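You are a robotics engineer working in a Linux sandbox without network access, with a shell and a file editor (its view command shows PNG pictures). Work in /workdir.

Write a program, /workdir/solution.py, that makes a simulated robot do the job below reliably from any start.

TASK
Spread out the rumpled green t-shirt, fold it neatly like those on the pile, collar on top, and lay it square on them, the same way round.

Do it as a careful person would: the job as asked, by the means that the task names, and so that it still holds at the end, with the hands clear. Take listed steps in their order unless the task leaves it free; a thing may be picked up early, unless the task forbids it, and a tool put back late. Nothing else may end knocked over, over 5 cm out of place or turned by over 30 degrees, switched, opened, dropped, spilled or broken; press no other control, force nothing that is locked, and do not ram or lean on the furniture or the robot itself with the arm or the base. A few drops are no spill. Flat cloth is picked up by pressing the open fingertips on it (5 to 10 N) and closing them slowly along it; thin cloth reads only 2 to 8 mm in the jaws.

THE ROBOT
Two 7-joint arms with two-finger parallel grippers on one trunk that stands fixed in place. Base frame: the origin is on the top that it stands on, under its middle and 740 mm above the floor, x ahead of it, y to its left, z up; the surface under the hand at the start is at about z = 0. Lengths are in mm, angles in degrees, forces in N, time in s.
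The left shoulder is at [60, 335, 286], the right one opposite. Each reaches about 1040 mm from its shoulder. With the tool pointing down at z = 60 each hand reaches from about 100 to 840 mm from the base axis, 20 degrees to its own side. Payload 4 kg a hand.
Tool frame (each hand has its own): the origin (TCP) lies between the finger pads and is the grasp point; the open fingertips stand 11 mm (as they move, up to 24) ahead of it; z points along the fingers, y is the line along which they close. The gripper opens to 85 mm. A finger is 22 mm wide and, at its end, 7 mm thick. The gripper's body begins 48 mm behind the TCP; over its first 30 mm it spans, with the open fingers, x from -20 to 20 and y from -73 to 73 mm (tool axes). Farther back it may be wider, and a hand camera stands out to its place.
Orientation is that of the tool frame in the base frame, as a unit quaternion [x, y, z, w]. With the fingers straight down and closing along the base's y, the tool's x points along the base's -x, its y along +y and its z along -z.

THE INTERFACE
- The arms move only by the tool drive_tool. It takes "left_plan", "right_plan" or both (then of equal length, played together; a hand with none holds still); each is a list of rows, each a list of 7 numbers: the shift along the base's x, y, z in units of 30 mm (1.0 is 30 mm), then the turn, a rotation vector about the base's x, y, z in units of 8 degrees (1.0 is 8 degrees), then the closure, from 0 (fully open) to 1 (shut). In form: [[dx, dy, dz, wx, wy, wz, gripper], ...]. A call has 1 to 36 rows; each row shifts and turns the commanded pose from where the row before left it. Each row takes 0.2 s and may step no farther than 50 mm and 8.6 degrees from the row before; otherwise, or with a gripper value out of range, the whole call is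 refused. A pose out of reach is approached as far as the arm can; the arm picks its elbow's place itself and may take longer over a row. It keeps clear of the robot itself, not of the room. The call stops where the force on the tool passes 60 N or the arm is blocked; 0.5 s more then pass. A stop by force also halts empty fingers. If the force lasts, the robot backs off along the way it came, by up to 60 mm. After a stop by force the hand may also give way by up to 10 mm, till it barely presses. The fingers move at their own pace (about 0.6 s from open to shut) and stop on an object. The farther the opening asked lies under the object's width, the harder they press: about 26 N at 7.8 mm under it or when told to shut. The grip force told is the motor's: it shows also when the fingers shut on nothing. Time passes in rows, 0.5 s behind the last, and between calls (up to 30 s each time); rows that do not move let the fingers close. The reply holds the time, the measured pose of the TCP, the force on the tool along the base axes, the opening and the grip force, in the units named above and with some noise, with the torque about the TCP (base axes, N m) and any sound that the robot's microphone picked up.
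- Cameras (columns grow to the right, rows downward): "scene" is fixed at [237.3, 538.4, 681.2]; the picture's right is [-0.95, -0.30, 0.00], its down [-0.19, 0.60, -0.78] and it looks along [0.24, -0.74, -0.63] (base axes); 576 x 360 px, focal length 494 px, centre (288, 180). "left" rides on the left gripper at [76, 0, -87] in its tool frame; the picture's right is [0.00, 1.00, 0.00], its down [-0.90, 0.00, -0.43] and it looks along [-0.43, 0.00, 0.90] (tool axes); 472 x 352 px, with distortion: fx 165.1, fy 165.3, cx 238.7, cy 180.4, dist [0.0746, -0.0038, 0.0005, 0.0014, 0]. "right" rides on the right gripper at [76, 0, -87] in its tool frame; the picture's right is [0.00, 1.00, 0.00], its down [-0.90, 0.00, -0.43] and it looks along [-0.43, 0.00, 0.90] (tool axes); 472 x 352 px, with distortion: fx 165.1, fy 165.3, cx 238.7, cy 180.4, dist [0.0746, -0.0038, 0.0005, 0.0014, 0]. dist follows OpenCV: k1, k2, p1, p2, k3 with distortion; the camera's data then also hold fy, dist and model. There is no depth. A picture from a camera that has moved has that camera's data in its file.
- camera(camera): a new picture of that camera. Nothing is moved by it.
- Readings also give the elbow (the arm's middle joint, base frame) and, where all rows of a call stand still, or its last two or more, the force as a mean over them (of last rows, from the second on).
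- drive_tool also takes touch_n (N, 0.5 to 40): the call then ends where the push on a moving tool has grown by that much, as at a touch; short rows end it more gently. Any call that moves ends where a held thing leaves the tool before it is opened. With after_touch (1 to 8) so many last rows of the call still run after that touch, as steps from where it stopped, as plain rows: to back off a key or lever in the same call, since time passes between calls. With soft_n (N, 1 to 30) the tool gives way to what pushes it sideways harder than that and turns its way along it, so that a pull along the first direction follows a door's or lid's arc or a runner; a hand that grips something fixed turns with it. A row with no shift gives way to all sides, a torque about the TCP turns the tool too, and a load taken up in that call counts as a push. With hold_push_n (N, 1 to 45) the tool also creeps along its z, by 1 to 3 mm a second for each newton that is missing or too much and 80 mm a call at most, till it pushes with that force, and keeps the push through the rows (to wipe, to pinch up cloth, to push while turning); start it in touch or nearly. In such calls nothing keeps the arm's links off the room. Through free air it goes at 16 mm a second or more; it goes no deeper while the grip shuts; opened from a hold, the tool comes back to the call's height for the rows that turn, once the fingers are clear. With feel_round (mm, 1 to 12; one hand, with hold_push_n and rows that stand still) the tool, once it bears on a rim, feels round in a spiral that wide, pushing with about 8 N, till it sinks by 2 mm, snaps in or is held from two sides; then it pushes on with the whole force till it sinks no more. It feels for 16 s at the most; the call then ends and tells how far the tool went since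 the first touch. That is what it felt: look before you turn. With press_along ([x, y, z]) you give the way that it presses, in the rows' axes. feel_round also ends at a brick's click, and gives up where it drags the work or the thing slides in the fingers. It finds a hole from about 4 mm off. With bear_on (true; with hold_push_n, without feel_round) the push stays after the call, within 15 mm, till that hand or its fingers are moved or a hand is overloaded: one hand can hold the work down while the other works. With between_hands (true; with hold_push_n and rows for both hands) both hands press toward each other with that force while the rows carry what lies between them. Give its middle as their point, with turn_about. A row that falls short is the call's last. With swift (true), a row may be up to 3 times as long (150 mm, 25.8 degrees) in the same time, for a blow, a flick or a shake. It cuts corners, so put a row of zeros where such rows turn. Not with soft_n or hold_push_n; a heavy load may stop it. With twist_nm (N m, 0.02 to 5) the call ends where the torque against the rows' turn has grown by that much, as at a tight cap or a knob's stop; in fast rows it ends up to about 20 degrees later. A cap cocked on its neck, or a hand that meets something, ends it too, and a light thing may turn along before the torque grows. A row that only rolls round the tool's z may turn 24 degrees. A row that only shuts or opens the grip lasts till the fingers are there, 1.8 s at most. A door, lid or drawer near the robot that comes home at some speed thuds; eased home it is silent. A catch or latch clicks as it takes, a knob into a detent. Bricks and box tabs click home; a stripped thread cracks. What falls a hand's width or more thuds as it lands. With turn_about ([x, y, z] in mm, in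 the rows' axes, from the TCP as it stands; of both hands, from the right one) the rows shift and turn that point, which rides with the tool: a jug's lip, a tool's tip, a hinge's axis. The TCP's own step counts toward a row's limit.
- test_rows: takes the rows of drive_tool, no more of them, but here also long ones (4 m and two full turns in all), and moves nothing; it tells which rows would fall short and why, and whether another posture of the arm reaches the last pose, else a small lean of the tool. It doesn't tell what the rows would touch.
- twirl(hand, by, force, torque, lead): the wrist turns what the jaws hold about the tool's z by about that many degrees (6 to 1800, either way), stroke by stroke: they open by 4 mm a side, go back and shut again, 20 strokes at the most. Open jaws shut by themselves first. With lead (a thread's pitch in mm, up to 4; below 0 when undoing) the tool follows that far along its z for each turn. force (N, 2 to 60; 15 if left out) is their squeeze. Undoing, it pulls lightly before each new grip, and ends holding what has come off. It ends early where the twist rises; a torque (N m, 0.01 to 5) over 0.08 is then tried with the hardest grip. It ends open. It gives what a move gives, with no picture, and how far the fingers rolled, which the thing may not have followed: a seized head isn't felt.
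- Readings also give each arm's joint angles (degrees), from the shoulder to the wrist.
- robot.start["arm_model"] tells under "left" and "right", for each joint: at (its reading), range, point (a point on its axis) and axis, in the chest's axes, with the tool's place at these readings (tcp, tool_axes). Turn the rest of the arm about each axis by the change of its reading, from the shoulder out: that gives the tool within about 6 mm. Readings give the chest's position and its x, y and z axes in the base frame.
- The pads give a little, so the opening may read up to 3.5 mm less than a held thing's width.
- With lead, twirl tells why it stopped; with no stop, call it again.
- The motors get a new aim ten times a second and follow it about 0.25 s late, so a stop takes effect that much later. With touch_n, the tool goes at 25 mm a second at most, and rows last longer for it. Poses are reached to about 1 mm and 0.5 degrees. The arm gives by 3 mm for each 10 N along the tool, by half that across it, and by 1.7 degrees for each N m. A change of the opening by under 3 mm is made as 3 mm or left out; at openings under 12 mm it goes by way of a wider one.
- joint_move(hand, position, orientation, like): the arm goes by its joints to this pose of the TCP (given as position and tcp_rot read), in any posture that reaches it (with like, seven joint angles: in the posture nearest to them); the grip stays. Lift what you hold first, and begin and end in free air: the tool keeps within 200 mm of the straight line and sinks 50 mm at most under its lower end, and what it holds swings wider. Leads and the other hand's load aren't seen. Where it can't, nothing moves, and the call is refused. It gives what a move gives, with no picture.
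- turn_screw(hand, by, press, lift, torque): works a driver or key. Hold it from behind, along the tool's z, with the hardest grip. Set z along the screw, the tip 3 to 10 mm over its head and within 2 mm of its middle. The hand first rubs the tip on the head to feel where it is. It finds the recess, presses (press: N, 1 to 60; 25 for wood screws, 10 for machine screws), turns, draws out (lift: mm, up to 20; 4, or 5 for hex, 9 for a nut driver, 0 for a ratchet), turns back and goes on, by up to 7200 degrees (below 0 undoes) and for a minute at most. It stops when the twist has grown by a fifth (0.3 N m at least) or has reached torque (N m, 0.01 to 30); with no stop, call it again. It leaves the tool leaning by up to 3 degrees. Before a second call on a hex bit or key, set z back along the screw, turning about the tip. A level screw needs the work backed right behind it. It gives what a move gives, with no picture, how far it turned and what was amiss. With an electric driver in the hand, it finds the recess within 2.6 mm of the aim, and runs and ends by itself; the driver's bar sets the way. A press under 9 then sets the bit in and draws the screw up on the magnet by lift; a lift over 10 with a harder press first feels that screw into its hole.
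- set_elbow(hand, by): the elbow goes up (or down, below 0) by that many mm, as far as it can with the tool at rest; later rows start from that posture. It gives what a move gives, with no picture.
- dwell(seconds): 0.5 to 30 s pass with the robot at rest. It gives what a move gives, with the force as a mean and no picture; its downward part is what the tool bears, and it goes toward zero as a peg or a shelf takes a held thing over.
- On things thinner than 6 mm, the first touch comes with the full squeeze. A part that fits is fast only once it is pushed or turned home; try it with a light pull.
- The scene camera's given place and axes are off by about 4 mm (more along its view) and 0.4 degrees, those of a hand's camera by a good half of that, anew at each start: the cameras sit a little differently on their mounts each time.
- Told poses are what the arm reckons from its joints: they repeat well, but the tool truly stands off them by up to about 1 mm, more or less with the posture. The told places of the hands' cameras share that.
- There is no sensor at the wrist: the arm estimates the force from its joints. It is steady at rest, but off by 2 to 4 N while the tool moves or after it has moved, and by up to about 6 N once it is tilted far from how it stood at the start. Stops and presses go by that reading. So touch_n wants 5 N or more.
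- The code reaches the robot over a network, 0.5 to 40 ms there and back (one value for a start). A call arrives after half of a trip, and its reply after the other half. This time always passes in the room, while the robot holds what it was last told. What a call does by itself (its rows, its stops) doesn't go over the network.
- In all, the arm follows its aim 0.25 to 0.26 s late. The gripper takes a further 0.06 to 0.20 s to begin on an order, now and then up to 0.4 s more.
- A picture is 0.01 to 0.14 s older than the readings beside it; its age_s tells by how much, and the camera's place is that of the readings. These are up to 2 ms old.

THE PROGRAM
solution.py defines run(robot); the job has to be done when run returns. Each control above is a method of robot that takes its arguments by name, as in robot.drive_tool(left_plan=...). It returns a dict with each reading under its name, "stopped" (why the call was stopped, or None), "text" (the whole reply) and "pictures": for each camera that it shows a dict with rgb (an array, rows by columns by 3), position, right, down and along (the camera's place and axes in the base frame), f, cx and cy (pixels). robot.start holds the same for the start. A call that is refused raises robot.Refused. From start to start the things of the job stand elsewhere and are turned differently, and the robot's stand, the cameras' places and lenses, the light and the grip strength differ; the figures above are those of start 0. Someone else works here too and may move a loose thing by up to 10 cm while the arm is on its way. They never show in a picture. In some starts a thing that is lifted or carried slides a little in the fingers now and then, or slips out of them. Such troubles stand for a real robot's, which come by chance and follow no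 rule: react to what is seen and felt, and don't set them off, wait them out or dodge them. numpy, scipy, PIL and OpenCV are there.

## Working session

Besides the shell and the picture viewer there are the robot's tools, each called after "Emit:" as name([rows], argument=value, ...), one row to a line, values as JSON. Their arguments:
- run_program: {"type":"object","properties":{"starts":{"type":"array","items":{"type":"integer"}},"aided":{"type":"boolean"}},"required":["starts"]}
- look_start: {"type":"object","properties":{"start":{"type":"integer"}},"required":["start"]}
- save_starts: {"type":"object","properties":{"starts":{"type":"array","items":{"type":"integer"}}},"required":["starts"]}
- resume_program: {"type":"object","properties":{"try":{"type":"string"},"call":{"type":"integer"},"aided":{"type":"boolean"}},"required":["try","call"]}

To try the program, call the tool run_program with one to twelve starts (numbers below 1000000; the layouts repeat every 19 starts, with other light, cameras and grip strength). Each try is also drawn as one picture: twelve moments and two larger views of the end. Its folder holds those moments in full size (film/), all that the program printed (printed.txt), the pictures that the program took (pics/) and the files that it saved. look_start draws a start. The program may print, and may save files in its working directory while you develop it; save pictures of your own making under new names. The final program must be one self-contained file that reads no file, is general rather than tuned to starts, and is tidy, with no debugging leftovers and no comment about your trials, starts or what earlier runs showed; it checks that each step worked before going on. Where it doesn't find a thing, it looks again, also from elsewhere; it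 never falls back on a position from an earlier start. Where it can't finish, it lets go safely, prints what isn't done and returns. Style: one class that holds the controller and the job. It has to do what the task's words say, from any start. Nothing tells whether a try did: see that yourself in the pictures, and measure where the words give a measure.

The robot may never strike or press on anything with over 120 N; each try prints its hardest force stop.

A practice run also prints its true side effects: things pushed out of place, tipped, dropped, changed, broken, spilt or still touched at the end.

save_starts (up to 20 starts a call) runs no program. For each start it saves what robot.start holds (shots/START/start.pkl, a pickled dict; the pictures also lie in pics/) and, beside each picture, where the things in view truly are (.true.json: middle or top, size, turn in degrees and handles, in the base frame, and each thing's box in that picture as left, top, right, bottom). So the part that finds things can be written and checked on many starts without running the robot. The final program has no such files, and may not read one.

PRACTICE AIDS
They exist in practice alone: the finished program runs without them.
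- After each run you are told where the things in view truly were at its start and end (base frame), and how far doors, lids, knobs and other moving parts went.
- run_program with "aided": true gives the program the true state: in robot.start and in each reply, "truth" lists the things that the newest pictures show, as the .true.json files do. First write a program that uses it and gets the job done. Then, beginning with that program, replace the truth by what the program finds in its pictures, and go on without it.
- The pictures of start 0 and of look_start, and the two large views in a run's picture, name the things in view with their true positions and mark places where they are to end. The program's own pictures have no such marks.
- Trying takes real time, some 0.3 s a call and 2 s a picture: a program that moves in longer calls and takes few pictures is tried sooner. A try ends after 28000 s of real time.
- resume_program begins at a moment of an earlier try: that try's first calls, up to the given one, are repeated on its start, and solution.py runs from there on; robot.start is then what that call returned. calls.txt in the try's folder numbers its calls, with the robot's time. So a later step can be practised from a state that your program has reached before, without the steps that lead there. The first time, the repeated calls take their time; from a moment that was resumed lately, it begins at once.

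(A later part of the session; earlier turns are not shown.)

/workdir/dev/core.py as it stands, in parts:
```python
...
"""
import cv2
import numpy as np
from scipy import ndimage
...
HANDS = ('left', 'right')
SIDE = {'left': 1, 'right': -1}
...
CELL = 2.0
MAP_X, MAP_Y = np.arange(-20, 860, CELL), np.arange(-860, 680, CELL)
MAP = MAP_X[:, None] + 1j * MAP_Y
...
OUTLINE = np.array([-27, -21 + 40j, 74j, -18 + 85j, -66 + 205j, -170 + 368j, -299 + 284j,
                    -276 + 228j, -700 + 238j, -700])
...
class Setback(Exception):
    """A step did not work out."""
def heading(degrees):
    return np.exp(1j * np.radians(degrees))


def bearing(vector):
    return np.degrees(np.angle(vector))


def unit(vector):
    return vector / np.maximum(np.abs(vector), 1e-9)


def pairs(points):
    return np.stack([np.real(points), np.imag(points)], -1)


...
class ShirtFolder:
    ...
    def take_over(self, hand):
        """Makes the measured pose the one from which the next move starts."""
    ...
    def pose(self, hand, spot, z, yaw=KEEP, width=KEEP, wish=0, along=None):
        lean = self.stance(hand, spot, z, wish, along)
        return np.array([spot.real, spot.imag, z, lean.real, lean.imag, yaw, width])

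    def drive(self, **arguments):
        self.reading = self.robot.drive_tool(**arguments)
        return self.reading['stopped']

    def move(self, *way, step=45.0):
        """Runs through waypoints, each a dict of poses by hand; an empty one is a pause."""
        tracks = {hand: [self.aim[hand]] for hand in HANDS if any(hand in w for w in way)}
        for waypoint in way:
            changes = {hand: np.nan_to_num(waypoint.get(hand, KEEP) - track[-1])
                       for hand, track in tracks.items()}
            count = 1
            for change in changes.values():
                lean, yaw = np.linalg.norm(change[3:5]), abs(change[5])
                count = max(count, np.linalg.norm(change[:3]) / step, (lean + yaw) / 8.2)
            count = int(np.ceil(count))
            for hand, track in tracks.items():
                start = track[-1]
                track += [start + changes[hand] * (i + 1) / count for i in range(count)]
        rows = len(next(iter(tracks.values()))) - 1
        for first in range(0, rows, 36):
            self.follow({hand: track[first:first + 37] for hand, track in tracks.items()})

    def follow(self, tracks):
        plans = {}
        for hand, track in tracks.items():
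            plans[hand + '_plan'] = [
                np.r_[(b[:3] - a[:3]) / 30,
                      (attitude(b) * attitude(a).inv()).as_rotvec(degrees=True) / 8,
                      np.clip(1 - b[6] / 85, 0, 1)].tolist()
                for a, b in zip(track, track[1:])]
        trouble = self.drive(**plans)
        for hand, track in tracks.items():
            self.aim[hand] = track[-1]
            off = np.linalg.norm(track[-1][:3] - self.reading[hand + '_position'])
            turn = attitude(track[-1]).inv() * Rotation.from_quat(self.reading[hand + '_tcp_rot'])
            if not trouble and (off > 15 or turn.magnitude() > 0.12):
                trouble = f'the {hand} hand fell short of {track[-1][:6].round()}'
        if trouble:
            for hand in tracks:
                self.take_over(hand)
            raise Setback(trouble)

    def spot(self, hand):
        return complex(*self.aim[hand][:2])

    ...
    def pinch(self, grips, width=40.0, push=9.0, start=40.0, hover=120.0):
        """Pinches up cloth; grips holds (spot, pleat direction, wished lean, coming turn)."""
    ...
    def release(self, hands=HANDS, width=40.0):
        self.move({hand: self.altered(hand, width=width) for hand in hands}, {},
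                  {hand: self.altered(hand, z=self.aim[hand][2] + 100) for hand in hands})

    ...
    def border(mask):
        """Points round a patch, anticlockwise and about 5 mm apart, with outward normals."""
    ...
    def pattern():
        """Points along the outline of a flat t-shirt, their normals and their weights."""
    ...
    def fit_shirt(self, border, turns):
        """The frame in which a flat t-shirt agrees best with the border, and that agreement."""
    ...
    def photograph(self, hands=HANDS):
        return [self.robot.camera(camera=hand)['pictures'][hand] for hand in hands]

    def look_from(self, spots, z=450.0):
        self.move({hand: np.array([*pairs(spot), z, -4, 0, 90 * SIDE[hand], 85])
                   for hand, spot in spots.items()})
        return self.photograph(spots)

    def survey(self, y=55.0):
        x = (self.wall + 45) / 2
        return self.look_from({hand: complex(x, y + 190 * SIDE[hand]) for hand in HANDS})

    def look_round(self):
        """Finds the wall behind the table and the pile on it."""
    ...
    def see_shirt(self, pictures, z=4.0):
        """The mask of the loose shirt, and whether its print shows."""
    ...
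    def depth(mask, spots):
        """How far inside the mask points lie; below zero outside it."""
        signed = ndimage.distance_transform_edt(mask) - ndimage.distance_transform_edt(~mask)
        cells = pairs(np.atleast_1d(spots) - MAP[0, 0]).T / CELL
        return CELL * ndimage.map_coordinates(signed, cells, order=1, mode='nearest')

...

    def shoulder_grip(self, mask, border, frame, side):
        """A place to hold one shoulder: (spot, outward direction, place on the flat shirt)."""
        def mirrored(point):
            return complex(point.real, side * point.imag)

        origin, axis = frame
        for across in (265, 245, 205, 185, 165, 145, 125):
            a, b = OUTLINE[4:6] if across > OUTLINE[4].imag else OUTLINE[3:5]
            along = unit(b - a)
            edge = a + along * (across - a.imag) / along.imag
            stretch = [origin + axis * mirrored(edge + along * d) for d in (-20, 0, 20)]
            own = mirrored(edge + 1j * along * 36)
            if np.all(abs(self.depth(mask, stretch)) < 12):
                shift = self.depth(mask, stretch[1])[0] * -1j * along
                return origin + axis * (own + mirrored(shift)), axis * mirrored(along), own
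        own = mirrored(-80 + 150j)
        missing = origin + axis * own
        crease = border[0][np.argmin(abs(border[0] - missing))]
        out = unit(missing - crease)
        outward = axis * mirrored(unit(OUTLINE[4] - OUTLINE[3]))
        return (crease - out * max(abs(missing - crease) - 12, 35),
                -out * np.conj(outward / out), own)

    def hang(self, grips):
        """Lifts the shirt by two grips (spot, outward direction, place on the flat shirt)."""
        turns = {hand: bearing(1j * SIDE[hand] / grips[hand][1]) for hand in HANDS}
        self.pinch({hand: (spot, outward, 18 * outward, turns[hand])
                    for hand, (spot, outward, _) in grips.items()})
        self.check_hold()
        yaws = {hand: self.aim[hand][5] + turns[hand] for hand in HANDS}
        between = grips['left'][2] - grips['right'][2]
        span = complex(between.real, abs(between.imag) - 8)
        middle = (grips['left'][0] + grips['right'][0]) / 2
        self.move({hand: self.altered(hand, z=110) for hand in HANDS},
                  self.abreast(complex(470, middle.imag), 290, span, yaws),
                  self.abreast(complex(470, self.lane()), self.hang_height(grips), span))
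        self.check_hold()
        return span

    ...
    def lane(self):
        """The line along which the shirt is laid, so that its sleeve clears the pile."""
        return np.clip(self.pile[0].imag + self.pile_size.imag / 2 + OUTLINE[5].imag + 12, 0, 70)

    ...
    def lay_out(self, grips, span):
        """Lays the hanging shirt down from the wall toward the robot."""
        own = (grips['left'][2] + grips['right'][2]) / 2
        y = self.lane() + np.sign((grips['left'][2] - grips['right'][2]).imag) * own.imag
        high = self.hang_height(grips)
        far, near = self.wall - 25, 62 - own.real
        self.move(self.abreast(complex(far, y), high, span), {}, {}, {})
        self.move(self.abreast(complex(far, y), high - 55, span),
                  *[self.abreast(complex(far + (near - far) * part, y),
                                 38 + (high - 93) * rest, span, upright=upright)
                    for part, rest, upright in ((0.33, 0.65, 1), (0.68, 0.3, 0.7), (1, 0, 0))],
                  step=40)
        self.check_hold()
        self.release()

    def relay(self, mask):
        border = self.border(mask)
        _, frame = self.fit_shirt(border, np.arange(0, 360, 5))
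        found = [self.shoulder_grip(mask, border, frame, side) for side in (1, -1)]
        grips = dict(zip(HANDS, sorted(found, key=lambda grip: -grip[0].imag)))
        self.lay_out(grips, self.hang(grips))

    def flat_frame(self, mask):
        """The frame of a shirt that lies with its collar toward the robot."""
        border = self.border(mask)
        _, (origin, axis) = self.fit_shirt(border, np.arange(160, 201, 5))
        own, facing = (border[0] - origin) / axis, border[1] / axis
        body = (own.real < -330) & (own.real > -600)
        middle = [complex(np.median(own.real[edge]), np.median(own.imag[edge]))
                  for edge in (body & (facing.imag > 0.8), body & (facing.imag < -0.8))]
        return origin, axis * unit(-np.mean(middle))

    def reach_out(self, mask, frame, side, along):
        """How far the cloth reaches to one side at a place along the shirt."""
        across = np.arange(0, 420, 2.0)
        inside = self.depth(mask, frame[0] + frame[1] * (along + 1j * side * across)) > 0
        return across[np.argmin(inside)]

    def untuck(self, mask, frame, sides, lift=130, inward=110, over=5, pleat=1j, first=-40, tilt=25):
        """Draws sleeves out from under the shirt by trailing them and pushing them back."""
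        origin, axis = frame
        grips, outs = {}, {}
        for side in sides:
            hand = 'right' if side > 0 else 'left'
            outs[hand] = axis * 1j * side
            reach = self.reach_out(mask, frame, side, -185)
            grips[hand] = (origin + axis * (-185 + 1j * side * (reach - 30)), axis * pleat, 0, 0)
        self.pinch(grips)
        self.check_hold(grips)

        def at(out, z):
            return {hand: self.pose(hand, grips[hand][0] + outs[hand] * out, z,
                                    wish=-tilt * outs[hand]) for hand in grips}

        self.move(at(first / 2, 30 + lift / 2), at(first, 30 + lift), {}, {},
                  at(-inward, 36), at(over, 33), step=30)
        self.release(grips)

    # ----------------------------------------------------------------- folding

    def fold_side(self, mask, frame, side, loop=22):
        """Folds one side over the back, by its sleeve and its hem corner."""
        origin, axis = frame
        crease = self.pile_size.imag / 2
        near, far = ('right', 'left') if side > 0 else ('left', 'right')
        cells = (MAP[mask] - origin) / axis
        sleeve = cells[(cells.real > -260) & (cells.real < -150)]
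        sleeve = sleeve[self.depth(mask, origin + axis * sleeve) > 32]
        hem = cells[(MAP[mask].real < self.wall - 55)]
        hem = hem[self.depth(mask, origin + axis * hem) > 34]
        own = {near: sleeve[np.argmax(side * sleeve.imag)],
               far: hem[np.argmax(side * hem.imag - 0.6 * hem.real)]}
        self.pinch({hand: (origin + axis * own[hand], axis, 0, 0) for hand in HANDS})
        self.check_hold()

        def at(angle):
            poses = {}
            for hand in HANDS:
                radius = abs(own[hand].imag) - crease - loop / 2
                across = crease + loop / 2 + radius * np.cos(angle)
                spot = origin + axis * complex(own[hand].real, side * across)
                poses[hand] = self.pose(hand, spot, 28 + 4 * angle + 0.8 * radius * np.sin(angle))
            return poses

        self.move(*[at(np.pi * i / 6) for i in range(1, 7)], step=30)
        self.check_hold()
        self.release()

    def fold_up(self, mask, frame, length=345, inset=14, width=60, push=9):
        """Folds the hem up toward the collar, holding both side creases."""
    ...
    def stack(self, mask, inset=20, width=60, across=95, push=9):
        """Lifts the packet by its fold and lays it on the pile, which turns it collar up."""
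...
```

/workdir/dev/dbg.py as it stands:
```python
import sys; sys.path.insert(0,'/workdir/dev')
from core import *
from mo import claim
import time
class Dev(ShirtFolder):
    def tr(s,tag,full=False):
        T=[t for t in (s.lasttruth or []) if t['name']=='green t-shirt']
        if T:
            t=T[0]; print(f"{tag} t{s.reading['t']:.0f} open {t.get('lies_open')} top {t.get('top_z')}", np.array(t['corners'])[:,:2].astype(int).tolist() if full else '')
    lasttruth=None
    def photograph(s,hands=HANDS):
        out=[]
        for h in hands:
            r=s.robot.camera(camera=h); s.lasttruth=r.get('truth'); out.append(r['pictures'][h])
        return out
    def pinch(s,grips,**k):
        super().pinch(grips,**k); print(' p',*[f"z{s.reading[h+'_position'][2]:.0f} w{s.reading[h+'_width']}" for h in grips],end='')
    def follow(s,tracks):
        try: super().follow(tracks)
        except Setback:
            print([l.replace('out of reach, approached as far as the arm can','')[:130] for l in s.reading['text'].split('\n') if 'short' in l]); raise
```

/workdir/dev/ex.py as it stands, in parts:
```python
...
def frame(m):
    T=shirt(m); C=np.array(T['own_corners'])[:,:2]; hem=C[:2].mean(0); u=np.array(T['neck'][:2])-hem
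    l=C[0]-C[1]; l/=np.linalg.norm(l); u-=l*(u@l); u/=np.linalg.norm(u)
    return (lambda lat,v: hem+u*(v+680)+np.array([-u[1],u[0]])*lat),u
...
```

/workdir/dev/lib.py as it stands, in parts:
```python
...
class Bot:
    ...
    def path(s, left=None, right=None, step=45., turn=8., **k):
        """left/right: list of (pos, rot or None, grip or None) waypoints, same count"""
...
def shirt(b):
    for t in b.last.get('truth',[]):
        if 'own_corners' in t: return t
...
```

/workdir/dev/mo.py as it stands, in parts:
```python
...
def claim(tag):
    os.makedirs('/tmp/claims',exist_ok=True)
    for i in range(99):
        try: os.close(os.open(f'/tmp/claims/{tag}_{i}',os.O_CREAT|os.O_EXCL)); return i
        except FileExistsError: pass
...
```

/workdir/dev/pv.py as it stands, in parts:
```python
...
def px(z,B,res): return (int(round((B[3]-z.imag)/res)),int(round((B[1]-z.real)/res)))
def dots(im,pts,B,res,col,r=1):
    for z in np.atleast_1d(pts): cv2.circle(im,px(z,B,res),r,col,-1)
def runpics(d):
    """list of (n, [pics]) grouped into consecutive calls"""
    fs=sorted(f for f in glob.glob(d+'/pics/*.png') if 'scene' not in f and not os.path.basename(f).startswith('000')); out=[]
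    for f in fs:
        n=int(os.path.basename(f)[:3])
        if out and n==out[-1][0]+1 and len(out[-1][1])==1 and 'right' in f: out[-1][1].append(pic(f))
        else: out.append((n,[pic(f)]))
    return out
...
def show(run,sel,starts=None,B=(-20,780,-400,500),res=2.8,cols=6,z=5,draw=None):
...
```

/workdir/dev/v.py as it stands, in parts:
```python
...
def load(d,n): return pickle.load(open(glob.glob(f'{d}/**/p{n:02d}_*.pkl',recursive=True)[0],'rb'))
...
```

View /workdir/dev/a.png

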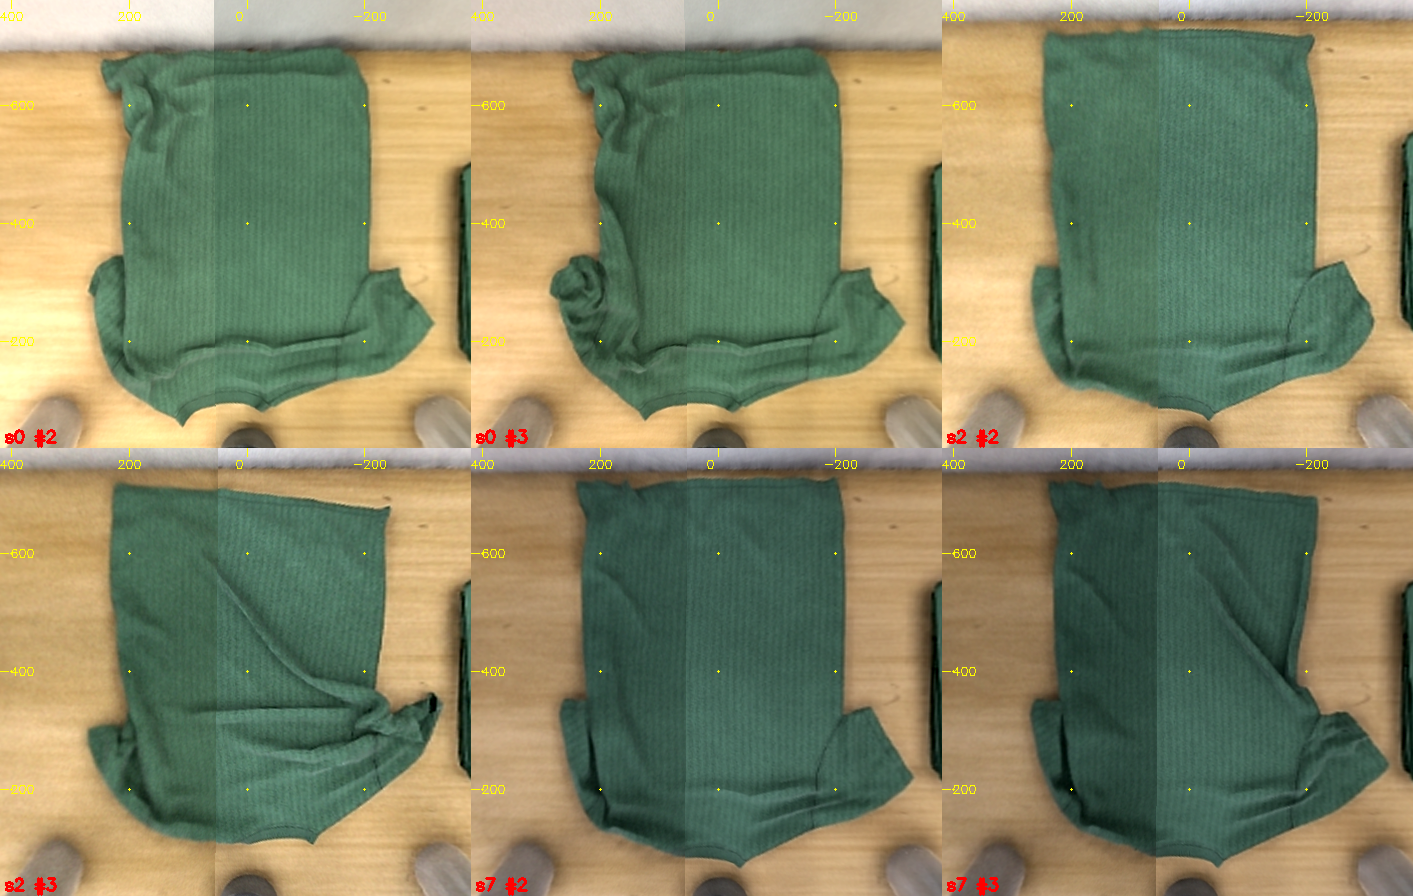

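```bash
cd /workdir/dev
python3 - <<'E'
s=open('core.py').read()
a=s.index("    def shoulder_grip"); b=s.index("    def hang(")
s=s[:a]+'''    def shoulder_grip(self, mask, border, frame, side):
        """A place to hold one shoulder: (spot, outward direction, place on the flat shirt)."""
        def mirrored(point):
            return complex(point.real, side * point.imag)

        origin, axis = frame
        for across in (300, 270, 240, 205, 175, 145, 125):
            a, b = OUTLINE[4:6] if across > OUTLINE[4].imag else OUTLINE[3:5]
            along = unit(b - a)
            edge = a + along * (across - a.imag) / along.imag
            stretch = [origin + axis * mirrored(edge + along * d) for d in (-20, 0, 20)]
            own = mirrored(edge + 1j * along * 36)
            if np.all(abs(self.depth(mask, stretch)) < 12):
                shift = self.depth(mask, stretch[1])[0] * -1j * along
                return origin + axis * (own + mirrored(shift)), axis * mirrored(along), own
        own = mirrored(-86 + 146j)
        missing = origin + axis * own
        near = abs(border[0] - border[0][np.argmin(abs(border[0] - missing))]) < 70
        crease, out = border[0][near].mean(), unit(border[1][near].mean())
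        beyond = ((missing - crease) / out).real
        outward = axis * mirrored(unit(OUTLINE[4] - OUTLINE[3]))
        return (missing - out * (beyond + max(beyond - 18, 35)),
                -out * np.conj(outward / out), own)

'''+s[b:]
a=s.index("    def flat_frame"); b=s.index("    # ----------------------------------------------------------------- folding")
s=s[:a]+'''    def flat_frame(self, mask):
        """The frame of a shirt that lies with its collar toward the robot."""
        xs, ys = MAP_X[mask.any(1)], MAP_Y[mask.any(0)]
        rows = (MAP_X > xs[0] + 330) & (MAP_X < xs[-1] - 30)
        if rows.sum() * CELL < 100:
            raise Setback('the shirt does not lie at its full length')
        middles = [MAP_Y[row][[0, -1]].mean() for row in mask[rows]]
        slope = np.clip(np.polyfit(MAP_X[rows], middles, 1)[0], -0.2, 0.2)
        axis = -unit(1 + 0.6j * slope)
        origin = complex(MAP_X[rows].mean(), np.median(middles))
        own = (MAP[mask] - origin) / axis
        tops = [own.real[abs(own.imag - across) < 3].max()
                - np.interp(abs(across), OUTLINE[:6].imag, OUTLINE[:6].real)
                for across in range(-170, 171, 10) if np.any(abs(own.imag - across) < 3)]
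        return origin + axis * np.percentile(tops, 65), axis

    def reach_out(self, mask, frame, side, along):
        """How far the cloth reaches to one side at a place along the shirt."""
        across = np.arange(0, 420, 2.0)
        inside = self.depth(mask, frame[0] + frame[1] * (along + 1j * side * across)) > 0
        return across[np.argmin(inside)]

    def grip_places(self, mask, frame, pleat, width=40.0, margin=7.0):
        """The places, in the frame, at which both open fingertips come down on the cloth."""
        origin, axis = frame
        spots = MAP[mask & (MAP.real < self.wall - 45)]
        pads = [axis * pleat * complex(along, across * (width / 2 + 4))
                for along in (-9, 9) for across in (-1, 1)]
        depths = self.depth(mask, (spots[:, None] + pads).ravel()).reshape(-1, 4)
        return (spots[depths.min(1) > margin] - origin) / axis

    def pull(self, frame, moves, lift=28.0, width=40.0):
        """Drags cloth along the top; moves holds (from, to, pleat, turn) in the frame."""
        origin, axis = frame
        self.pinch({hand: (origin + axis * start, axis * pleat, 0, turn)
                    for hand, (start, _, pleat, turn) in moves.items()}, width=width)
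        yaws = {hand: self.aim[hand][5] for hand in moves}

        def at(part, z):
            return {hand: self.pose(hand, origin + axis * (start + (end - start) * part), z,
                                    yaws[hand] + turn * part)
                    for hand, (start, end, _, turn) in moves.items()}

        self.move(at(0.15, 27 + lift), at(0.8, 27 + lift), at(1, 32), step=25)
        self.release(moves, width)

    def pull_sleeves(self, mask, frame, extra=12, lift=28):
        moves = {}
        for hand in HANDS:
            side = -SIDE[hand]
            seam, tip = (complex(point.real, side * point.imag) for point in OUTLINE[4:6])
            places = self.grip_places(mask, frame, 1j, 34)
            places = places[(places.real > -360) & (places.real < -80) & (side * places.imag > 150)]
            start = places[np.argmax(side * places.imag - 0.25 * places.real)]
            end = seam + unit(tip - seam) * heading(8 * side) * min(abs(start - seam) + extra, 185)
            moves[hand] = (start, end, 1j, bearing((end - seam) / (start - seam)))
        self.pull(frame, moves, lift, 34)

    def pull_shoulders(self, mask, frame, lift=40):
        moves = {}
        room = frame[0].real - 50
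        for hand in HANDS:
            side = -SIDE[hand]
            places = self.grip_places(mask, frame, 1)
            places = places[abs(side * places.imag - 135) < 4]
            start = places[np.argmax(places.real)]
            moves[hand] = (start, complex(-62 + room, start.imag + 6 * side), 1, 0)
        self.pull(frame, moves, lift)

    def pull_hem(self, mask, frame, lift=35):
        moves = {}
        for hand in HANDS:
            side = -SIDE[hand]
            places = self.grip_places(mask, frame, 1)
            places = places[places.real < -450]
            start = places[np.argmax(side * places.imag - 0.7 * places.real)]
            limit = ((self.wall - 40 - frame[0].real) / frame[1]).real
            moves[hand] = (start, complex(max(start.real - 15, limit),
                                          side * max(side * start.imag + 8, 212)), 1, 0)
        self.pull(frame, moves, lift)

'''+s[b:]
a=s.index("        cells = (MAP[mask] - origin) / axis\n        sleeve"); b=s.index("        self.pinch({hand: (origin + axis * own[hand], axis, 0, 0) for hand in HANDS})")
s=s[:a]+'''        places = self.grip_places(mask, frame, 1)
        sleeve = places[(places.real > -260) & (places.real < -150)]
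        hem = places[places.real < -450]
        own = {near: sleeve[np.argmax(side * sleeve.imag)],
               far: hem[np.argmax(side * hem.imag - 0.6 * hem.real)]}
'''+s[b:]
s=s.replace("poses[hand] = self.pose(hand, spot, 28 + 4 * angle + 0.8 * radius * np.sin(angle))","""poses[hand] = self.pose(hand, spot, 28 + 5 * angle + 0.7 * radius * np.sin(angle),
                                        wish=min(angle * 25, 38) * 1j * SIDE[hand])""")
s=s.replace("""        for first in range(0, rows, 36):
            self.follow({hand: track[first:first + 37] for hand, track in tracks.items()})
""","""        first = 0
        while first < rows:
            first += self.follow({hand: track[first:first + 37] for hand, track in tracks.items()})
""")
s=s.replace("""        trouble = self.drive(**plans)
        for hand, track in tracks.items():""","""        trouble = self.drive(**plans)
        held = [hand for hand, track in tracks.items() if track[0][6] == 0]
        if trouble and 'left the tool' in trouble and all(map(self.holds, held)):
            row = int(re.search(r'row (\\d+)', trouble)[1])
            for hand, track in tracks.items():
                self.aim[hand] = track[row]
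                self.take_over(hand)
            self.move({hand: track[row] for hand, track in tracks.items()})
            return row
        for hand, track in tracks.items():""")
s=s.replace("""            raise Setback(trouble)

    def spot""","""            raise Setback(trouble)
        return len(track) - 1

    def spot""").replace("import cv2\n","import re\n\nimport cv2\n")
s=s.replace("far, near = self.wall - 25, 62 - own.real","far, near = self.wall - 25, 58 - own.real")
open('core.py','w').write(s)
d=open('dbg.py').read().replace("try: super().follow(tracks)","try: return super().follow(tracks)"); open('dbg.py','w').write(d)
E
cat >> pv.py <<'E'
def setup(L):
    s=ShirtFolder(Fake); s.look_from=lambda *a,**k: list(L[0][1]); s.survey=lambda *a: list(L[1][1]); s.look_round(); return s
def tru(st):
    return [t for t in json.load(open(f'/workdir/shots/{st%19}/pics/000_scene.true.json'))['things'] if 'neck' in t][0]
E
cat > t.py <<'E'
from pv import *
for st in (0,1,2,3,4,5,6,7,9,11,12,16):
    L=runpics(f'/workdir/runs/009_start{st}'); s=setup(L); m,_=s.see_shirt(L[1][1]); b=s.border(m); sc,f=s.fit_shirt(b,np.arange(0,360,5))
    T=tru(st); a0=598+60j; b0=339-225j; a=complex(*T['neck'][:2]); c=complex(*T['own_corners'][2][:2]); k=unit((c-a)/(b0-a0))
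    print(st,[(np.round(a0+(g[0]-a)/k),round(bearing(g[1]/k))) for g in (s.shoulder_grip(m,b,f,d) for d in(1,-1))],round(bearing(f[1]/k)))
def draw(im,d,L,i,B,res):
    s=setup(L); m,_=s.see_shirt(L[i][1]); f=s.flat_frame(m); dots(im,f[0]+f[1]*s.pattern()[0],B,res,(255,0,0),0)
    def pull(fr,moves,*a):
        for h,(p,q,_,t) in moves.items(): cv2.arrowedLine(im,px(fr[0]+fr[1]*p,B,res),px(fr[0]+fr[1]*q,B,res),(255,255,255),1); dots(im,fr[0]+fr[1]*p,B,res,(0,0,255),2)
    s.pull=pull; s.pull_sleeves(m,f); s.pull_shoulders(m,f); s.pull_hem(m,f)
show('009',[2],starts=[0,2,7],cols=3,res=2,B=(20,780,-400,440),draw=draw)
E
python3 t.py | sed 's/np.complex128//g'
```

```text
0 [((495+107j), -176), ((365-160j), -145)] -22
1 [((494+111j), -176), ((364-157j), -145)] -22
2 [((498+108j), -176), ((366-164j), -145)] -22
3 [((494+113j), -175), ((362-152j), -145)] -23
4 [((506+110j), -175), ((362-160j), -146)] -23
5 [((488+107j), -176), ((362-156j), -145)] -22
6 [((496+105j), -175), ((364-157j), -145)] -23
7 [((496+111j), -176), ((364-162j), -144)] -22
9 [((505+108j), -174), ((361-158j), -146)] -24
11 [((503+104j), -175), ((363-164j), -146)] -23
12 [((494+102j), -175), ((360-160j), -146)] -23
16 [((494+110j), -175), ((362-158j), -145)] -22
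```

View /workdir/dev/a.png

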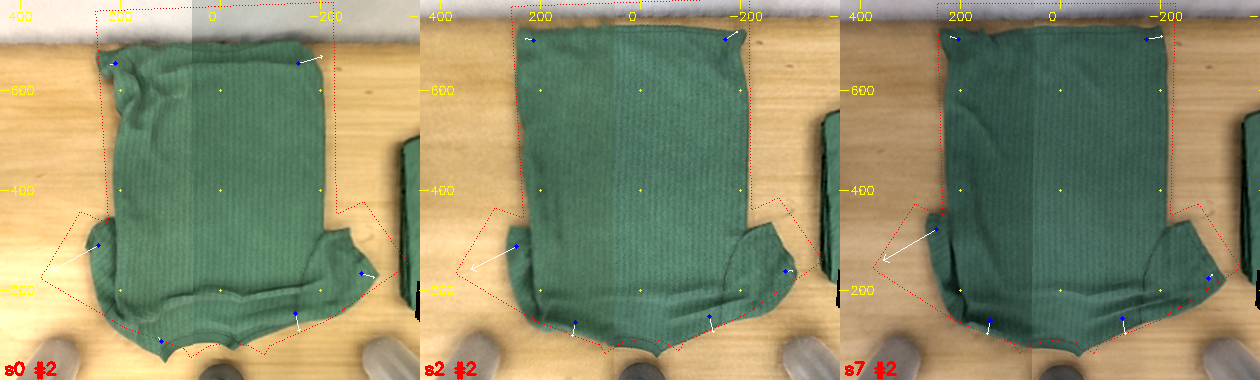

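```bash
cd /workdir/dev; python3 - <<'E'
s=open('core.py').read()
a=s.index("    def pull(self"); b=s.index("    # ----------------------------------------------------------------- folding")
s=s[:a]+'''    def stretch(self, most):
        """Draws the hands apart until the cloth between them is taut, then eases it."""
        apart = unit(self.spot('left') - self.spot('right'))
        rows = int(most / 5)
        stopped = self.drive(touch_n=self.taut, **{
            hand + '_plan': [[*pairs(SIDE[hand] * apart / 6).tolist(), 0, 0, 0, 0, 1]] * rows
            for hand in HANDS})
        for hand in HANDS:
            self.take_over(hand)
        return 4 * apart if stopped else 0

    taut = 5

    def pull(self, frame, moves, lift=28.0, width=40.0, stretch=0):
        """Drags cloth along the top; moves holds (from, to, pleat, turn) in the frame."""
        origin, axis = frame
        self.pinch({hand: (origin + axis * start, axis * pleat, 0, turn)
                    for hand, (start, _, pleat, turn) in moves.items()}, width=width)
        yaws = {hand: self.aim[hand][5] for hand in moves}

        def at(part, z):
            return {hand: self.pose(hand, origin + axis * (start + (end - start) * part), z,
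                                    yaws[hand] + turn * part)
                    for hand, (start, end, _, turn) in moves.items()}

        self.move(at(0.15, 27 + lift), at(1, 27 + lift), step=25)
        ease = self.stretch(stretch) if stretch and all(map(self.holds, HANDS)) else 0
        self.move({hand: self.pose(hand, self.spot(hand) - SIDE[hand] * ease, 33) for hand in moves})
        self.release(moves, width)

    def pull_sleeves(self, mask, frame, lift=28):
        moves = {}
        places = self.grip_places(mask, frame, 1j, 34)
        places = places[(places.real > -360) & (places.real < -80)]
        for hand in HANDS:
            side = -SIDE[hand]
            seam = complex(OUTLINE[4].real, side * OUTLINE[4].imag)
            start = places[np.argmax(side * places.imag - 0.25 * places.real)]
            end = complex(-180, side * 305)
            moves[hand] = (start, end, 1j, np.clip(bearing((end - seam) / (start - seam)), -40, 40))
        self.pull((complex(frame[0].real, self.lane()), -1), {
            hand: (-(frame[0] + frame[1] * start - complex(frame[0].real, self.lane())), *rest)
            for hand, (start, *rest) in moves.items()}, lift, 34, 55)

    def pull_shoulders(self, mask, frame, lift=40):
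        moves = {}
        room = np.clip(frame[0].real - 50, 10, 60)
        places = self.grip_places(mask, frame, 1)
        for hand in HANDS:
            side = -SIDE[hand]
            line = places[abs(side * places.imag - 135) < 4]
            start = line[np.argmax(line.real)]
            moves[hand] = (start, complex(-66 + room, start.imag + 4 * side), 1, 0)
        self.pull(frame, moves, lift)

    def pull_hem(self, mask, frame, lift=35):
        moves = {}
        places = self.grip_places(mask, frame, 1)
        places = places[places.real < -450]
        limit = ((self.wall - 40 - frame[0].real) / frame[1]).real
        for hand in HANDS:
            side = -SIDE[hand]
            start = places[np.argmax(side * places.imag - 0.7 * places.real)]
            middle = ((complex(self.wall - 50, self.lane()) - frame[0]) / frame[1]).imag
            moves[hand] = (start, complex(max(start.real - 15, limit), middle + side * 175), 1, 0)
        self.pull(frame, moves, lift, stretch=45)

'''+s[b:]
s=s.replace("for across in (300, 270, 240, 205, 175, 145, 125):","for across in self.tries:").replace("    def shoulder_grip(","    tries = (300, 270, 240, 205, 175, 145, 125)\n\n    def shoulder_grip(").replace("own = mirrored(-86 + 146j)","own = mirrored(-86 + 156j)")
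open('core.py','w').write(s)
E
cat >> dbg.py <<'E'
    def stretch(s,most):
        a=abs(s.spot('left')-s.spot('right')); r=super().stretch(most); print(f" st{a:.0f}>{abs(s.spot('left')-s.spot('right')):.0f}",s.reading['left_contact_force'][1],s.reading['right_contact_force'][1],end=''); return r
    def see(s,tag,y=55.,z=4.):
        m,_=s.see_shirt(s.survey(y),z); s.tr(' '+tag); return m
def guard(s,f):
    import traceback,warnings; warnings.simplefilter('ignore')
    try: f()
    except Setback as e: print('SETBACK',str(e)[:110],s.reading['t']); s.photograph()
    except Exception as e: print('ERR',repr(e)[:100],traceback.extract_tb(e.__traceback__)[-1].name)
E
cat > ../solution.py <<'E'
import sys; sys.path.insert(0,'/workdir/dev')
from dbg import *
def run(robot):
    s=Dev(robot); k=claim('d'); print('variant',k)
    def job():
        s.relay(s.see_shirt(s.look_round())[0])
        m=s.see('lay'); s.pull_sleeves(m,s.flat_frame(m)); m=s.see('slv')
        if k%4<2:
            for step in [s.pull_hem,s.pull_shoulders][::1-2*(k%4)]:
                step(m,s.flat_frame(m)); m=s.see(step.__name__[5:8])
        else:
            s.tries=s.tries[k%4-1:]; s.relay(m); m=s.see('relay')
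        f=s.flat_frame(m)
        for d in(1,-1): s.fold_side(m,f,d)
        m=s.see('sides',f[0].imag,15)
        s.fold_up(m,f,**[dict(),dict(inset=32,width=40),dict(inset=22,width=75,push=14)][k%3])
        m=s.see('half',f[0].imag,20)
        s.stack(m,**[dict(),dict(inset=40,width=40),dict(inset=25,width=75,push=14),dict(across=120)][k//3%4])
        s.move({'left':s.pose('left',400+0j,350)}); s.look_from({'right':s.pile[0]-40j},400); s.tr('end',True)
    guard(s,job)
E
python3 -c "import core,dbg"
```

```text
(no output)
```

Emit:
run_program(starts=[0,1,2,3,4,5,6,7,9,11,12,16], aided=true)

```text
start 0: the program ran to its end; ended at 110 s after 38 calls; force stops 0; side effects: show tee is still touched; picture: runs/010_start0/film.png
truly, at the start (base frame, mm): green t-shirt middle [368.0, 57.0, 9.0], its own corners (two of the hem, then the upper outer ends) [[257.0, -39.0, 10.0], [419.0, -54.0, 38.0], [339.0, -225.0, 1.0], [268.0, 67.0, 7.0]], the middle of its top edge [598.0, 60.0, 2.0], 39% lying open; folded green t-shirt middle [345.0, -491.0, 29.0], turned -89.0 degrees; folded green t-shirt middle [363.0, -498.0, 9.0], turned -91.0 degrees
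truly, at the end (base frame, mm): green t-shirt middle [370.0, 53.0, 10.0], its own corners (two of the hem, then the upper outer ends) [[693.0, 241.0, 2.0], [663.0, -143.0, 36.0], [215.0, -26.0, 17.0], [215.0, 273.0, 1.0]], the middle of its top edge [128.0, 18.0, 8.0], 64% lying open
variant 11
 p z30 w3.7 z28 w4.1 lay t37 open 0.8 top 39.0 
 p z30 w8.5 z27 w2.7 st610>716 -2.5 2.0 slv t59 open 0.82 top 38.0 
 p z25 w4.1 z26 w3.1 relay t94 open 0.8 top 51.0 
 p z29 w2.4 z30 w6.5[]
SETBACK the left hand fell short of [656. -89.  44. -10.  35. 179.] 109.8

start 1: the program ran to its end; ended at 21 s after 11 calls; force stops 1, the hardest at 60 N; side effects: show tee is still touched; picture: runs/010_start1/film.png
truly, at the start (base frame, mm): green t-shirt middle [357.0, -19.0, 9.0], its own corners (two of the hem, then the upper outer ends) [[294.0, -151.0, 10.0], [449.0, -99.0, 38.0], [445.0, -288.0, 1.0], [262.0, -50.0, 7.0]], the middle of its top edge [566.0, 78.0, 2.0], 39% lying open; folded green t-shirt middle [395.0, -491.0, 29.0], turned -89.0 degrees; folded green t-shirt middle [413.0, -498.0, 9.0], turned -91.0 degrees
truly, at the end (base frame, mm): green t-shirt middle [422.0, 40.0, 41.0], its own corners (two of the hem, then the upper outer ends) [[416.0, -88.0, 9.0], [442.0, -29.0, 50.0], [499.0, -156.0, 1.0], [392.0, 11.0, 5.0]], the middle of its top edge [518.0, 87.0, 58.0], 20% lying open; folded green t-shirt middle [395.0, -491.0, 29.0], turned -89.0 degrees; folded green t-shirt middle [413.0, -498.0, 9.0], turned -91.0 degrees
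variant 3
 p z30 w6.8 z28 w3.6[]
SETBACK stopped in row 9 (right hand): the force on the tool passed its limit at 60 N (the readings are from after the 21.0

start 2: the program ran to its end; ended at 61 s after 27 calls; force stops 1, the hardest at 60 N; side effects: none; picture: runs/010_start2/film.png
truly, at the start (base frame, mm): green t-shirt middle [388.0, 4.0, 9.0], its own corners (two of the hem, then the upper outer ends) [[342.0, -135.0, 10.0], [489.0, -65.0, 38.0], [507.0, -253.0, 1.0], [298.0, -38.0, 7.0]], the middle of its top edge [585.0, 124.0, 2.0], 39% lying open; folded green t-shirt middle [395.0, -491.0, 29.0], turned -89.0 degrees; folded green t-shirt middle [413.0, -498.0, 9.0], turned -91.0 degrees
truly, at the end (base frame, mm): green t-shirt middle [380.0, 35.0, 7.0], its own corners (two of the hem, then the upper outer ends) [[697.0, 262.0, 2.0], [700.0, -187.0, 2.0], [227.0, -302.0, 14.0], [259.0, 366.0, 1.0]], the middle of its top edge [144.0, 44.0, 2.0], 81% lying open
variant 0
 p z30 w3.2 z28 w3.5 lay t35 open 0.81 top 38.0 
 p z28 w8.0 z28 w3.5 st610>709 -2.7 3.0 slv t57 open 0.81 top 40.0 
[]
SETBACK stopped in row 13 (left hand): the force on the tool passed its limit at 60 N (the readings are from after the 60.6

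start 3: the program ran to its end; ended at 19 s after 10 calls; force stops 0; side effects: show tee is still touched; picture: runs/010_start3/film.png
truly, at the start (base frame, mm): green t-shirt middle [306.0, -22.0, 9.0], its own corners (two of the hem, then the upper outer ends) [[229.0, -146.0, 10.0], [388.0, -112.0, 38.0], [363.0, -299.0, 1.0], [209.0, -42.0, 7.0]], the middle of its top edge [525.0, 50.0, 2.0], 39% lying open; folded green t-shirt middle [345.0, -541.0, 29.0], turned -89.0 degrees; folded green t-shirt middle [363.0, -548.0, 9.0], turned -91.0 degrees
truly, at the end (base frame, mm): green t-shirt middle [309.0, -22.0, 9.0], its own corners (two of the hem, then the upper outer ends) [[229.0, -145.0, 10.0], [389.0, -111.0, 39.0], [364.0, -298.0, 1.0], [209.0, -41.0, 7.0]], the middle of its top edge [525.0, 49.0, 2.0], 38% lying open; folded green t-shirt middle [345.0, -541.0, 29.0], turned -89.0 degrees; folded green t-shirt middle [363.0, -548.0, 9.0], turned -91.0 degrees
variant 4
 p z30 w3.2 z27 w0.8SETBACK the right hand has no cloth 19.3

start 4: the program ran to its end; ended at 51 s after 22 calls; force stops 1, the hardest at 60 N; side effects: show tee is still touched; picture: runs/010_start4/film.png
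truly, at the start (base frame, mm): green t-shirt middle [353.0, 100.0, 9.0], its own corners (two of the hem, then the upper outer ends) [[284.0, -29.0, 10.0], [441.0, 16.0, 38.0], [427.0, -173.0, 1.0], [257.0, 73.0, 7.0]], the middle of its top edge [567.0, 186.0, 2.0], 39% lying open; folded green t-shirt middle [395.0, -391.0, 29.0], turned -89.0 degrees; folded green t-shirt middle [413.0, -398.0, 9.0], turned -91.0 degrees
truly, at the end (base frame, mm): green t-shirt middle [290.0, 135.0, 9.0], its own corners (two of the hem, then the upper outer ends) [[496.0, 484.0, 2.0], [618.0, 47.0, 4.0], [257.0, -262.0, 23.0], [212.0, 285.0, 6.0]], the middle of its top edge [108.0, 57.0, 3.0], 69% lying open; folded green t-shirt middle [406.0, -402.0, 29.0], turned -81.0 degrees; folded green t-shirt middle [419.0, -401.0, 9.0], turned -88.0 degrees; green tape gun middle [257.0, -671.0, 29.0], turned 2.0 degrees
variant 9
 p z30 w3.2 z28 w4.4 lay t37 open 0.78 top 39.0 
 p z27 w3.7 z29 w3.9 st610>658 -3.6 1.9[]
SETBACK stopped in row 1 (right hand): the force on the tool passed its limit at 60 N (the readings are from after the 50.8

start 5: the program ran to its end; ended at 45 s after 20 calls; force stops 0; side effects: show tee is still touched; picture: runs/010_start5/film.png
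truly, at the start (base frame, mm): green t-shirt middle [390.0, -33.0, 9.0], its own corners (two of the hem, then the upper outer ends) [[303.0, -150.0, 10.0], [465.0, -130.0, 38.0], [423.0, -314.0, 1.0], [291.0, -45.0, 7.0]], the middle of its top edge [615.0, 19.0, 2.0], 39% lying open; folded green t-shirt middle [395.0, -541.0, 29.0], turned -89.0 degrees; folded green t-shirt middle [413.0, -548.0, 9.0], turned -91.0 degrees
truly, at the end (base frame, mm): green t-shirt middle [380.0, -19.0, 7.0], its own corners (two of the hem, then the upper outer ends) [[675.0, 190.0, 2.0], [705.0, -236.0, 8.0], [231.0, -321.0, 17.0], [303.0, 259.0, 12.0]], the middle of its top edge [165.0, 10.0, 16.0], 78% lying open; folded green t-shirt middle [395.0, -541.0, 29.0], turned -89.0 degrees; folded green t-shirt middle [413.0, -548.0, 9.0], turned -91.0 degrees
variant 1
 p z30 w3.6 z28 w3.2 lay t33 open 0.79 top 51.0 
 p z27 w8.4 z27 w8.8[]
SETBACK stopped in row 4 (left hand): the held thing left the tool; the commanded pose is now the measured one 45.4

start 6: the program ran to its end; ended at 56 s after 20 calls; force stops 0; side effects: show tee is still touched; picture: runs/010_start6/film.png
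truly, at the start (base frame, mm): green t-shirt middle [377.0, 4.0, 9.0], its own corners (two of the hem, then the upper outer ends) [[340.0, -137.0, 10.0], [483.0, -58.0, 38.0], [513.0, -244.0, 1.0], [290.0, -44.0, 7.0]], the middle of its top edge [566.0, 137.0, 2.0], 39% lying open
truly, at the end (base frame, mm): green t-shirt middle [387.0, 0.0, 7.0], its own corners (two of the hem, then the upper outer ends) [[699.0, 194.0, 3.0], [679.0, -213.0, 6.0], [250.0, -290.0, 29.0], [307.0, 272.0, 3.0]], the middle of its top edge [104.0, 36.0, 11.0], 80% lying open; folded green t-shirt middle [395.0, -491.0, 29.0], turned -89.0 degrees; folded green t-shirt middle [413.0, -498.0, 9.0], turned -91.0 degrees
variant 7
 p z30 w4.4 z28 w4.4 lay t40 open 0.8 top 45.0 
 p z26 w8.5 z29 w2.1[]
SETBACK stopped in row 4 (left hand): the held thing left the tool; the commanded pose is now the measured one 56.3

start 7: the program ran to its end; ended at 21 s after 11 calls; force stops 0; side effects: show tee is still touched; picture: runs/010_start7/film.png
truly, at the start (base frame, mm): green t-shirt middle [379.0, 38.0, 9.0], its own corners (two of the hem, then the upper outer ends) [[282.0, -72.0, 10.0], [445.0, -65.0, 38.0], [388.0, -245.0, 1.0], [279.0, 34.0, 7.0]], the middle of its top edge [607.0, 72.0, 2.0], 39% lying open; folded green t-shirt middle [395.0, -491.0, 29.0], turned -89.0 degrees; folded green t-shirt middle [413.0, -498.0, 9.0], turned -91.0 degrees
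truly, at the end (base frame, mm): green t-shirt middle [389.0, 9.0, 20.0], its own corners (two of the hem, then the upper outer ends) [[293.0, -104.0, 17.0], [447.0, -65.0, 52.0], [435.0, -223.0, 75.0], [289.0, -2.0, 7.0]], the middle of its top edge [611.0, 35.0, 2.0], 35% lying open; folded green t-shirt middle [395.0, -491.0, 29.0], turned -89.0 degrees; folded green t-shirt middle [413.0, -498.0, 9.0], turned -91.0 degrees
variant 10
 p z30 w7.7 z28 w2.9[]
SETBACK stopped in row 4 (left hand): the held thing left the tool; the commanded pose is now the measured one 21.1

start 9: the program ran to its end; ended at 68 s after 29 calls; force stops 0; side effects: show tee is still touched; picture: runs/010_start9/film.png
truly, at the start (base frame, mm): green t-shirt middle [406.0, 117.0, 9.0], its own corners (two of the hem, then the upper outer ends) [[323.0, -4.0, 10.0], [484.0, 23.0, 38.0], [450.0, -163.0, 1.0], [307.0, 101.0, 7.0]], the middle of its top edge [628.0, 178.0, 2.0], 39% lying open; folded green t-shirt middle [395.0, -391.0, 29.0], turned -89.0 degrees
truly, at the end (base frame, mm): green t-shirt middle [363.0, 64.0, 7.0], its own corners (two of the hem, then the upper outer ends) [[657.0, 248.0, 22.0], [682.0, -108.0, 42.0], [210.0, -278.0, 24.0], [246.0, 408.0, 12.0]], the middle of its top edge [128.0, 72.0, 2.0], 77% lying open; folded green t-shirt middle [420.0, -389.0, 29.0], turned -64.0 degrees; folded green t-shirt middle [432.0, -383.0, 9.0], turned -81.0 degrees
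variant 8
 p z30 w2.9 z28 w3.6 lay t38 open 0.81 top 42.0 
 p z30 w3.1 z28 w2.9 st610>713 -2.7 4.2 slv t56 open 0.79 top 29.0 
 p z27 w3.6 z26 w2.9[]
SETBACK the right hand fell short of [ 673. -106.   62.   -5.    0. -178.] 68.5

start 11: the program ran to its end; ended at 89 s after 35 calls; force stops 1, the hardest at 60 N; side effects: none; picture: runs/010_start11/film.png
truly, at the start (base frame, mm): green t-shirt middle [410.0, 139.0, 9.0], its own corners (two of the hem, then the upper outer ends) [[324.0, 20.0, 10.0], [486.0, 44.0, 38.0], [448.0, -141.0, 1.0], [311.0, 125.0, 7.0]], the middle of its top edge [633.0, 197.0, 2.0], 39% lying open
truly, at the end (base frame, mm): green t-shirt middle [355.0, 64.0, 5.0], its own corners (two of the hem, then the upper outer ends) [[685.0, 308.0, 4.0], [703.0, -158.0, 13.0], [180.0, -264.0, 20.0], [229.0, 364.0, 12.0]], the middle of its top edge [85.0, 85.0, 2.0], 89% lying open; folded green t-shirt middle [410.0, -414.0, 29.0], turned -80.0 degrees; folded green t-shirt middle [416.0, -403.0, 9.0], turned -89.0 degrees
variant 5
 p z30 w4.1 z27 w3.2 lay t40 open 0.82 top 43.0 
 p z29 w5.2 z30 w4.3 st610>702 -2.9 2.7 slv t64 open 0.83 top 41.0 
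 p z29 w2.9 z26 w4.1 sho t85 open 0.89 top 29.0 
[]
SETBACK stopped in row 14 (right hand): the force on the tool passed its limit at 60 N (the readings are from after th 88.6

start 12: the program ran to its end; ended at 97 s after 40 calls; force stops 0; side effects: none; picture: runs/010_start12/film.png
truly, at the start (base frame, mm): green t-shirt middle [434.0, 36.0, 9.0], its own corners (two of the hem, then the upper outer ends) [[335.0, -73.0, 10.0], [499.0, -68.0, 38.0], [440.0, -248.0, 1.0], [335.0, 33.0, 7.0]], the middle of its top edge [663.0, 67.0, 2.0], 39% lying open; folded green t-shirt middle [395.0, -491.0, 29.0], turned -89.0 degrees; folded green t-shirt middle [413.0, -498.0, 9.0], turned -91.0 degrees
truly, at the end (base frame, mm): green t-shirt middle [361.0, 84.0, 8.0], its own corners (two of the hem, then the upper outer ends) [[747.0, 234.0, 10.0], [587.0, -133.0, 7.0], [121.0, -176.0, 6.0], [273.0, 307.0, 5.0]], the middle of its top edge [119.0, 162.0, 2.0], 74% lying open
variant 6
 p z30 w3.1 z28 w2.9 lay t32 open 0.85 top 34.0 
 p z28 w1.9 z27 w2.4 st610>659 -4.7 4.7 slv t52 open 0.69 top 45.0 
 p z28 w4.1 z28 w4.3 relay t76 open 0.77 top 41.0 
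 p z28 w3.1 z27 w4.1[]
SETBACK stopped in row 8 (left hand): the arm was blocked (hand on the other arm); the commanded pose is now the measu 97.0

start 16: the program ran to its end; ended at 97 s after 36 calls; force stops 1, the hardest at 60 N; side effects: none; picture: runs/010_start16/film.png
truly, at the start (base frame, mm): green t-shirt middle [395.0, 64.0, 9.0], its own corners (two of the hem, then the upper outer ends) [[312.0, -57.0, 10.0], [473.0, -30.0, 38.0], [439.0, -216.0, 1.0], [296.0, 48.0, 7.0]], the middle of its top edge [617.0, 126.0, 2.0], 39% lying open; folded green t-shirt middle [345.0, -441.0, 29.0], turned -89.0 degrees; folded green t-shirt middle [363.0, -448.0, 9.0], turned -91.0 degrees
truly, at the end (base frame, mm): green t-shirt middle [362.0, 85.0, 8.0], its own corners (two of the hem, then the upper outer ends) [[674.0, 344.0, 2.0], [669.0, -114.0, 1.0], [243.0, -168.0, 1.0], [198.0, 370.0, 1.0]], the middle of its top edge [214.0, 53.0, 2.0], 78% lying open; folded green t-shirt middle [345.0, -441.0, 29.0], turned -89.0 degrees; folded green t-shirt middle [363.0, -448.0, 9.0], turned -91.0 degrees
variant 2
 p z30 w4.1 z28 w2.7 lay t34 open 0.79 top 39.0 
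 p z28 w6.0 z28 w2.4 st610>720 -1.5 6.6 slv t60 open 0.81 top 37.0 
 p z28 w4.4 z27 w3.6 relay t94 open 0.78 top 42.0 
[]
SETBACK stopped in row 14 (left hand): the force on the tool passed its limit at 60 N (the readings are from after the 97.3
```

```bash
cd /workdir/dev; tail -4 ../runs/010_start7/calls.txt | cut -c1-600; cat > t.py <<'E'
from pv import *
show('010',[2,3,4],starts=[0,2,9,11,12,16],cols=6,res=3,B=(20,780,-400,470))
E
python3 t.py
```

```text
8 19.7 s drive_tool
9 21.1 s drive_tool
10 21.1 s camera
11 21.1 s camera
```

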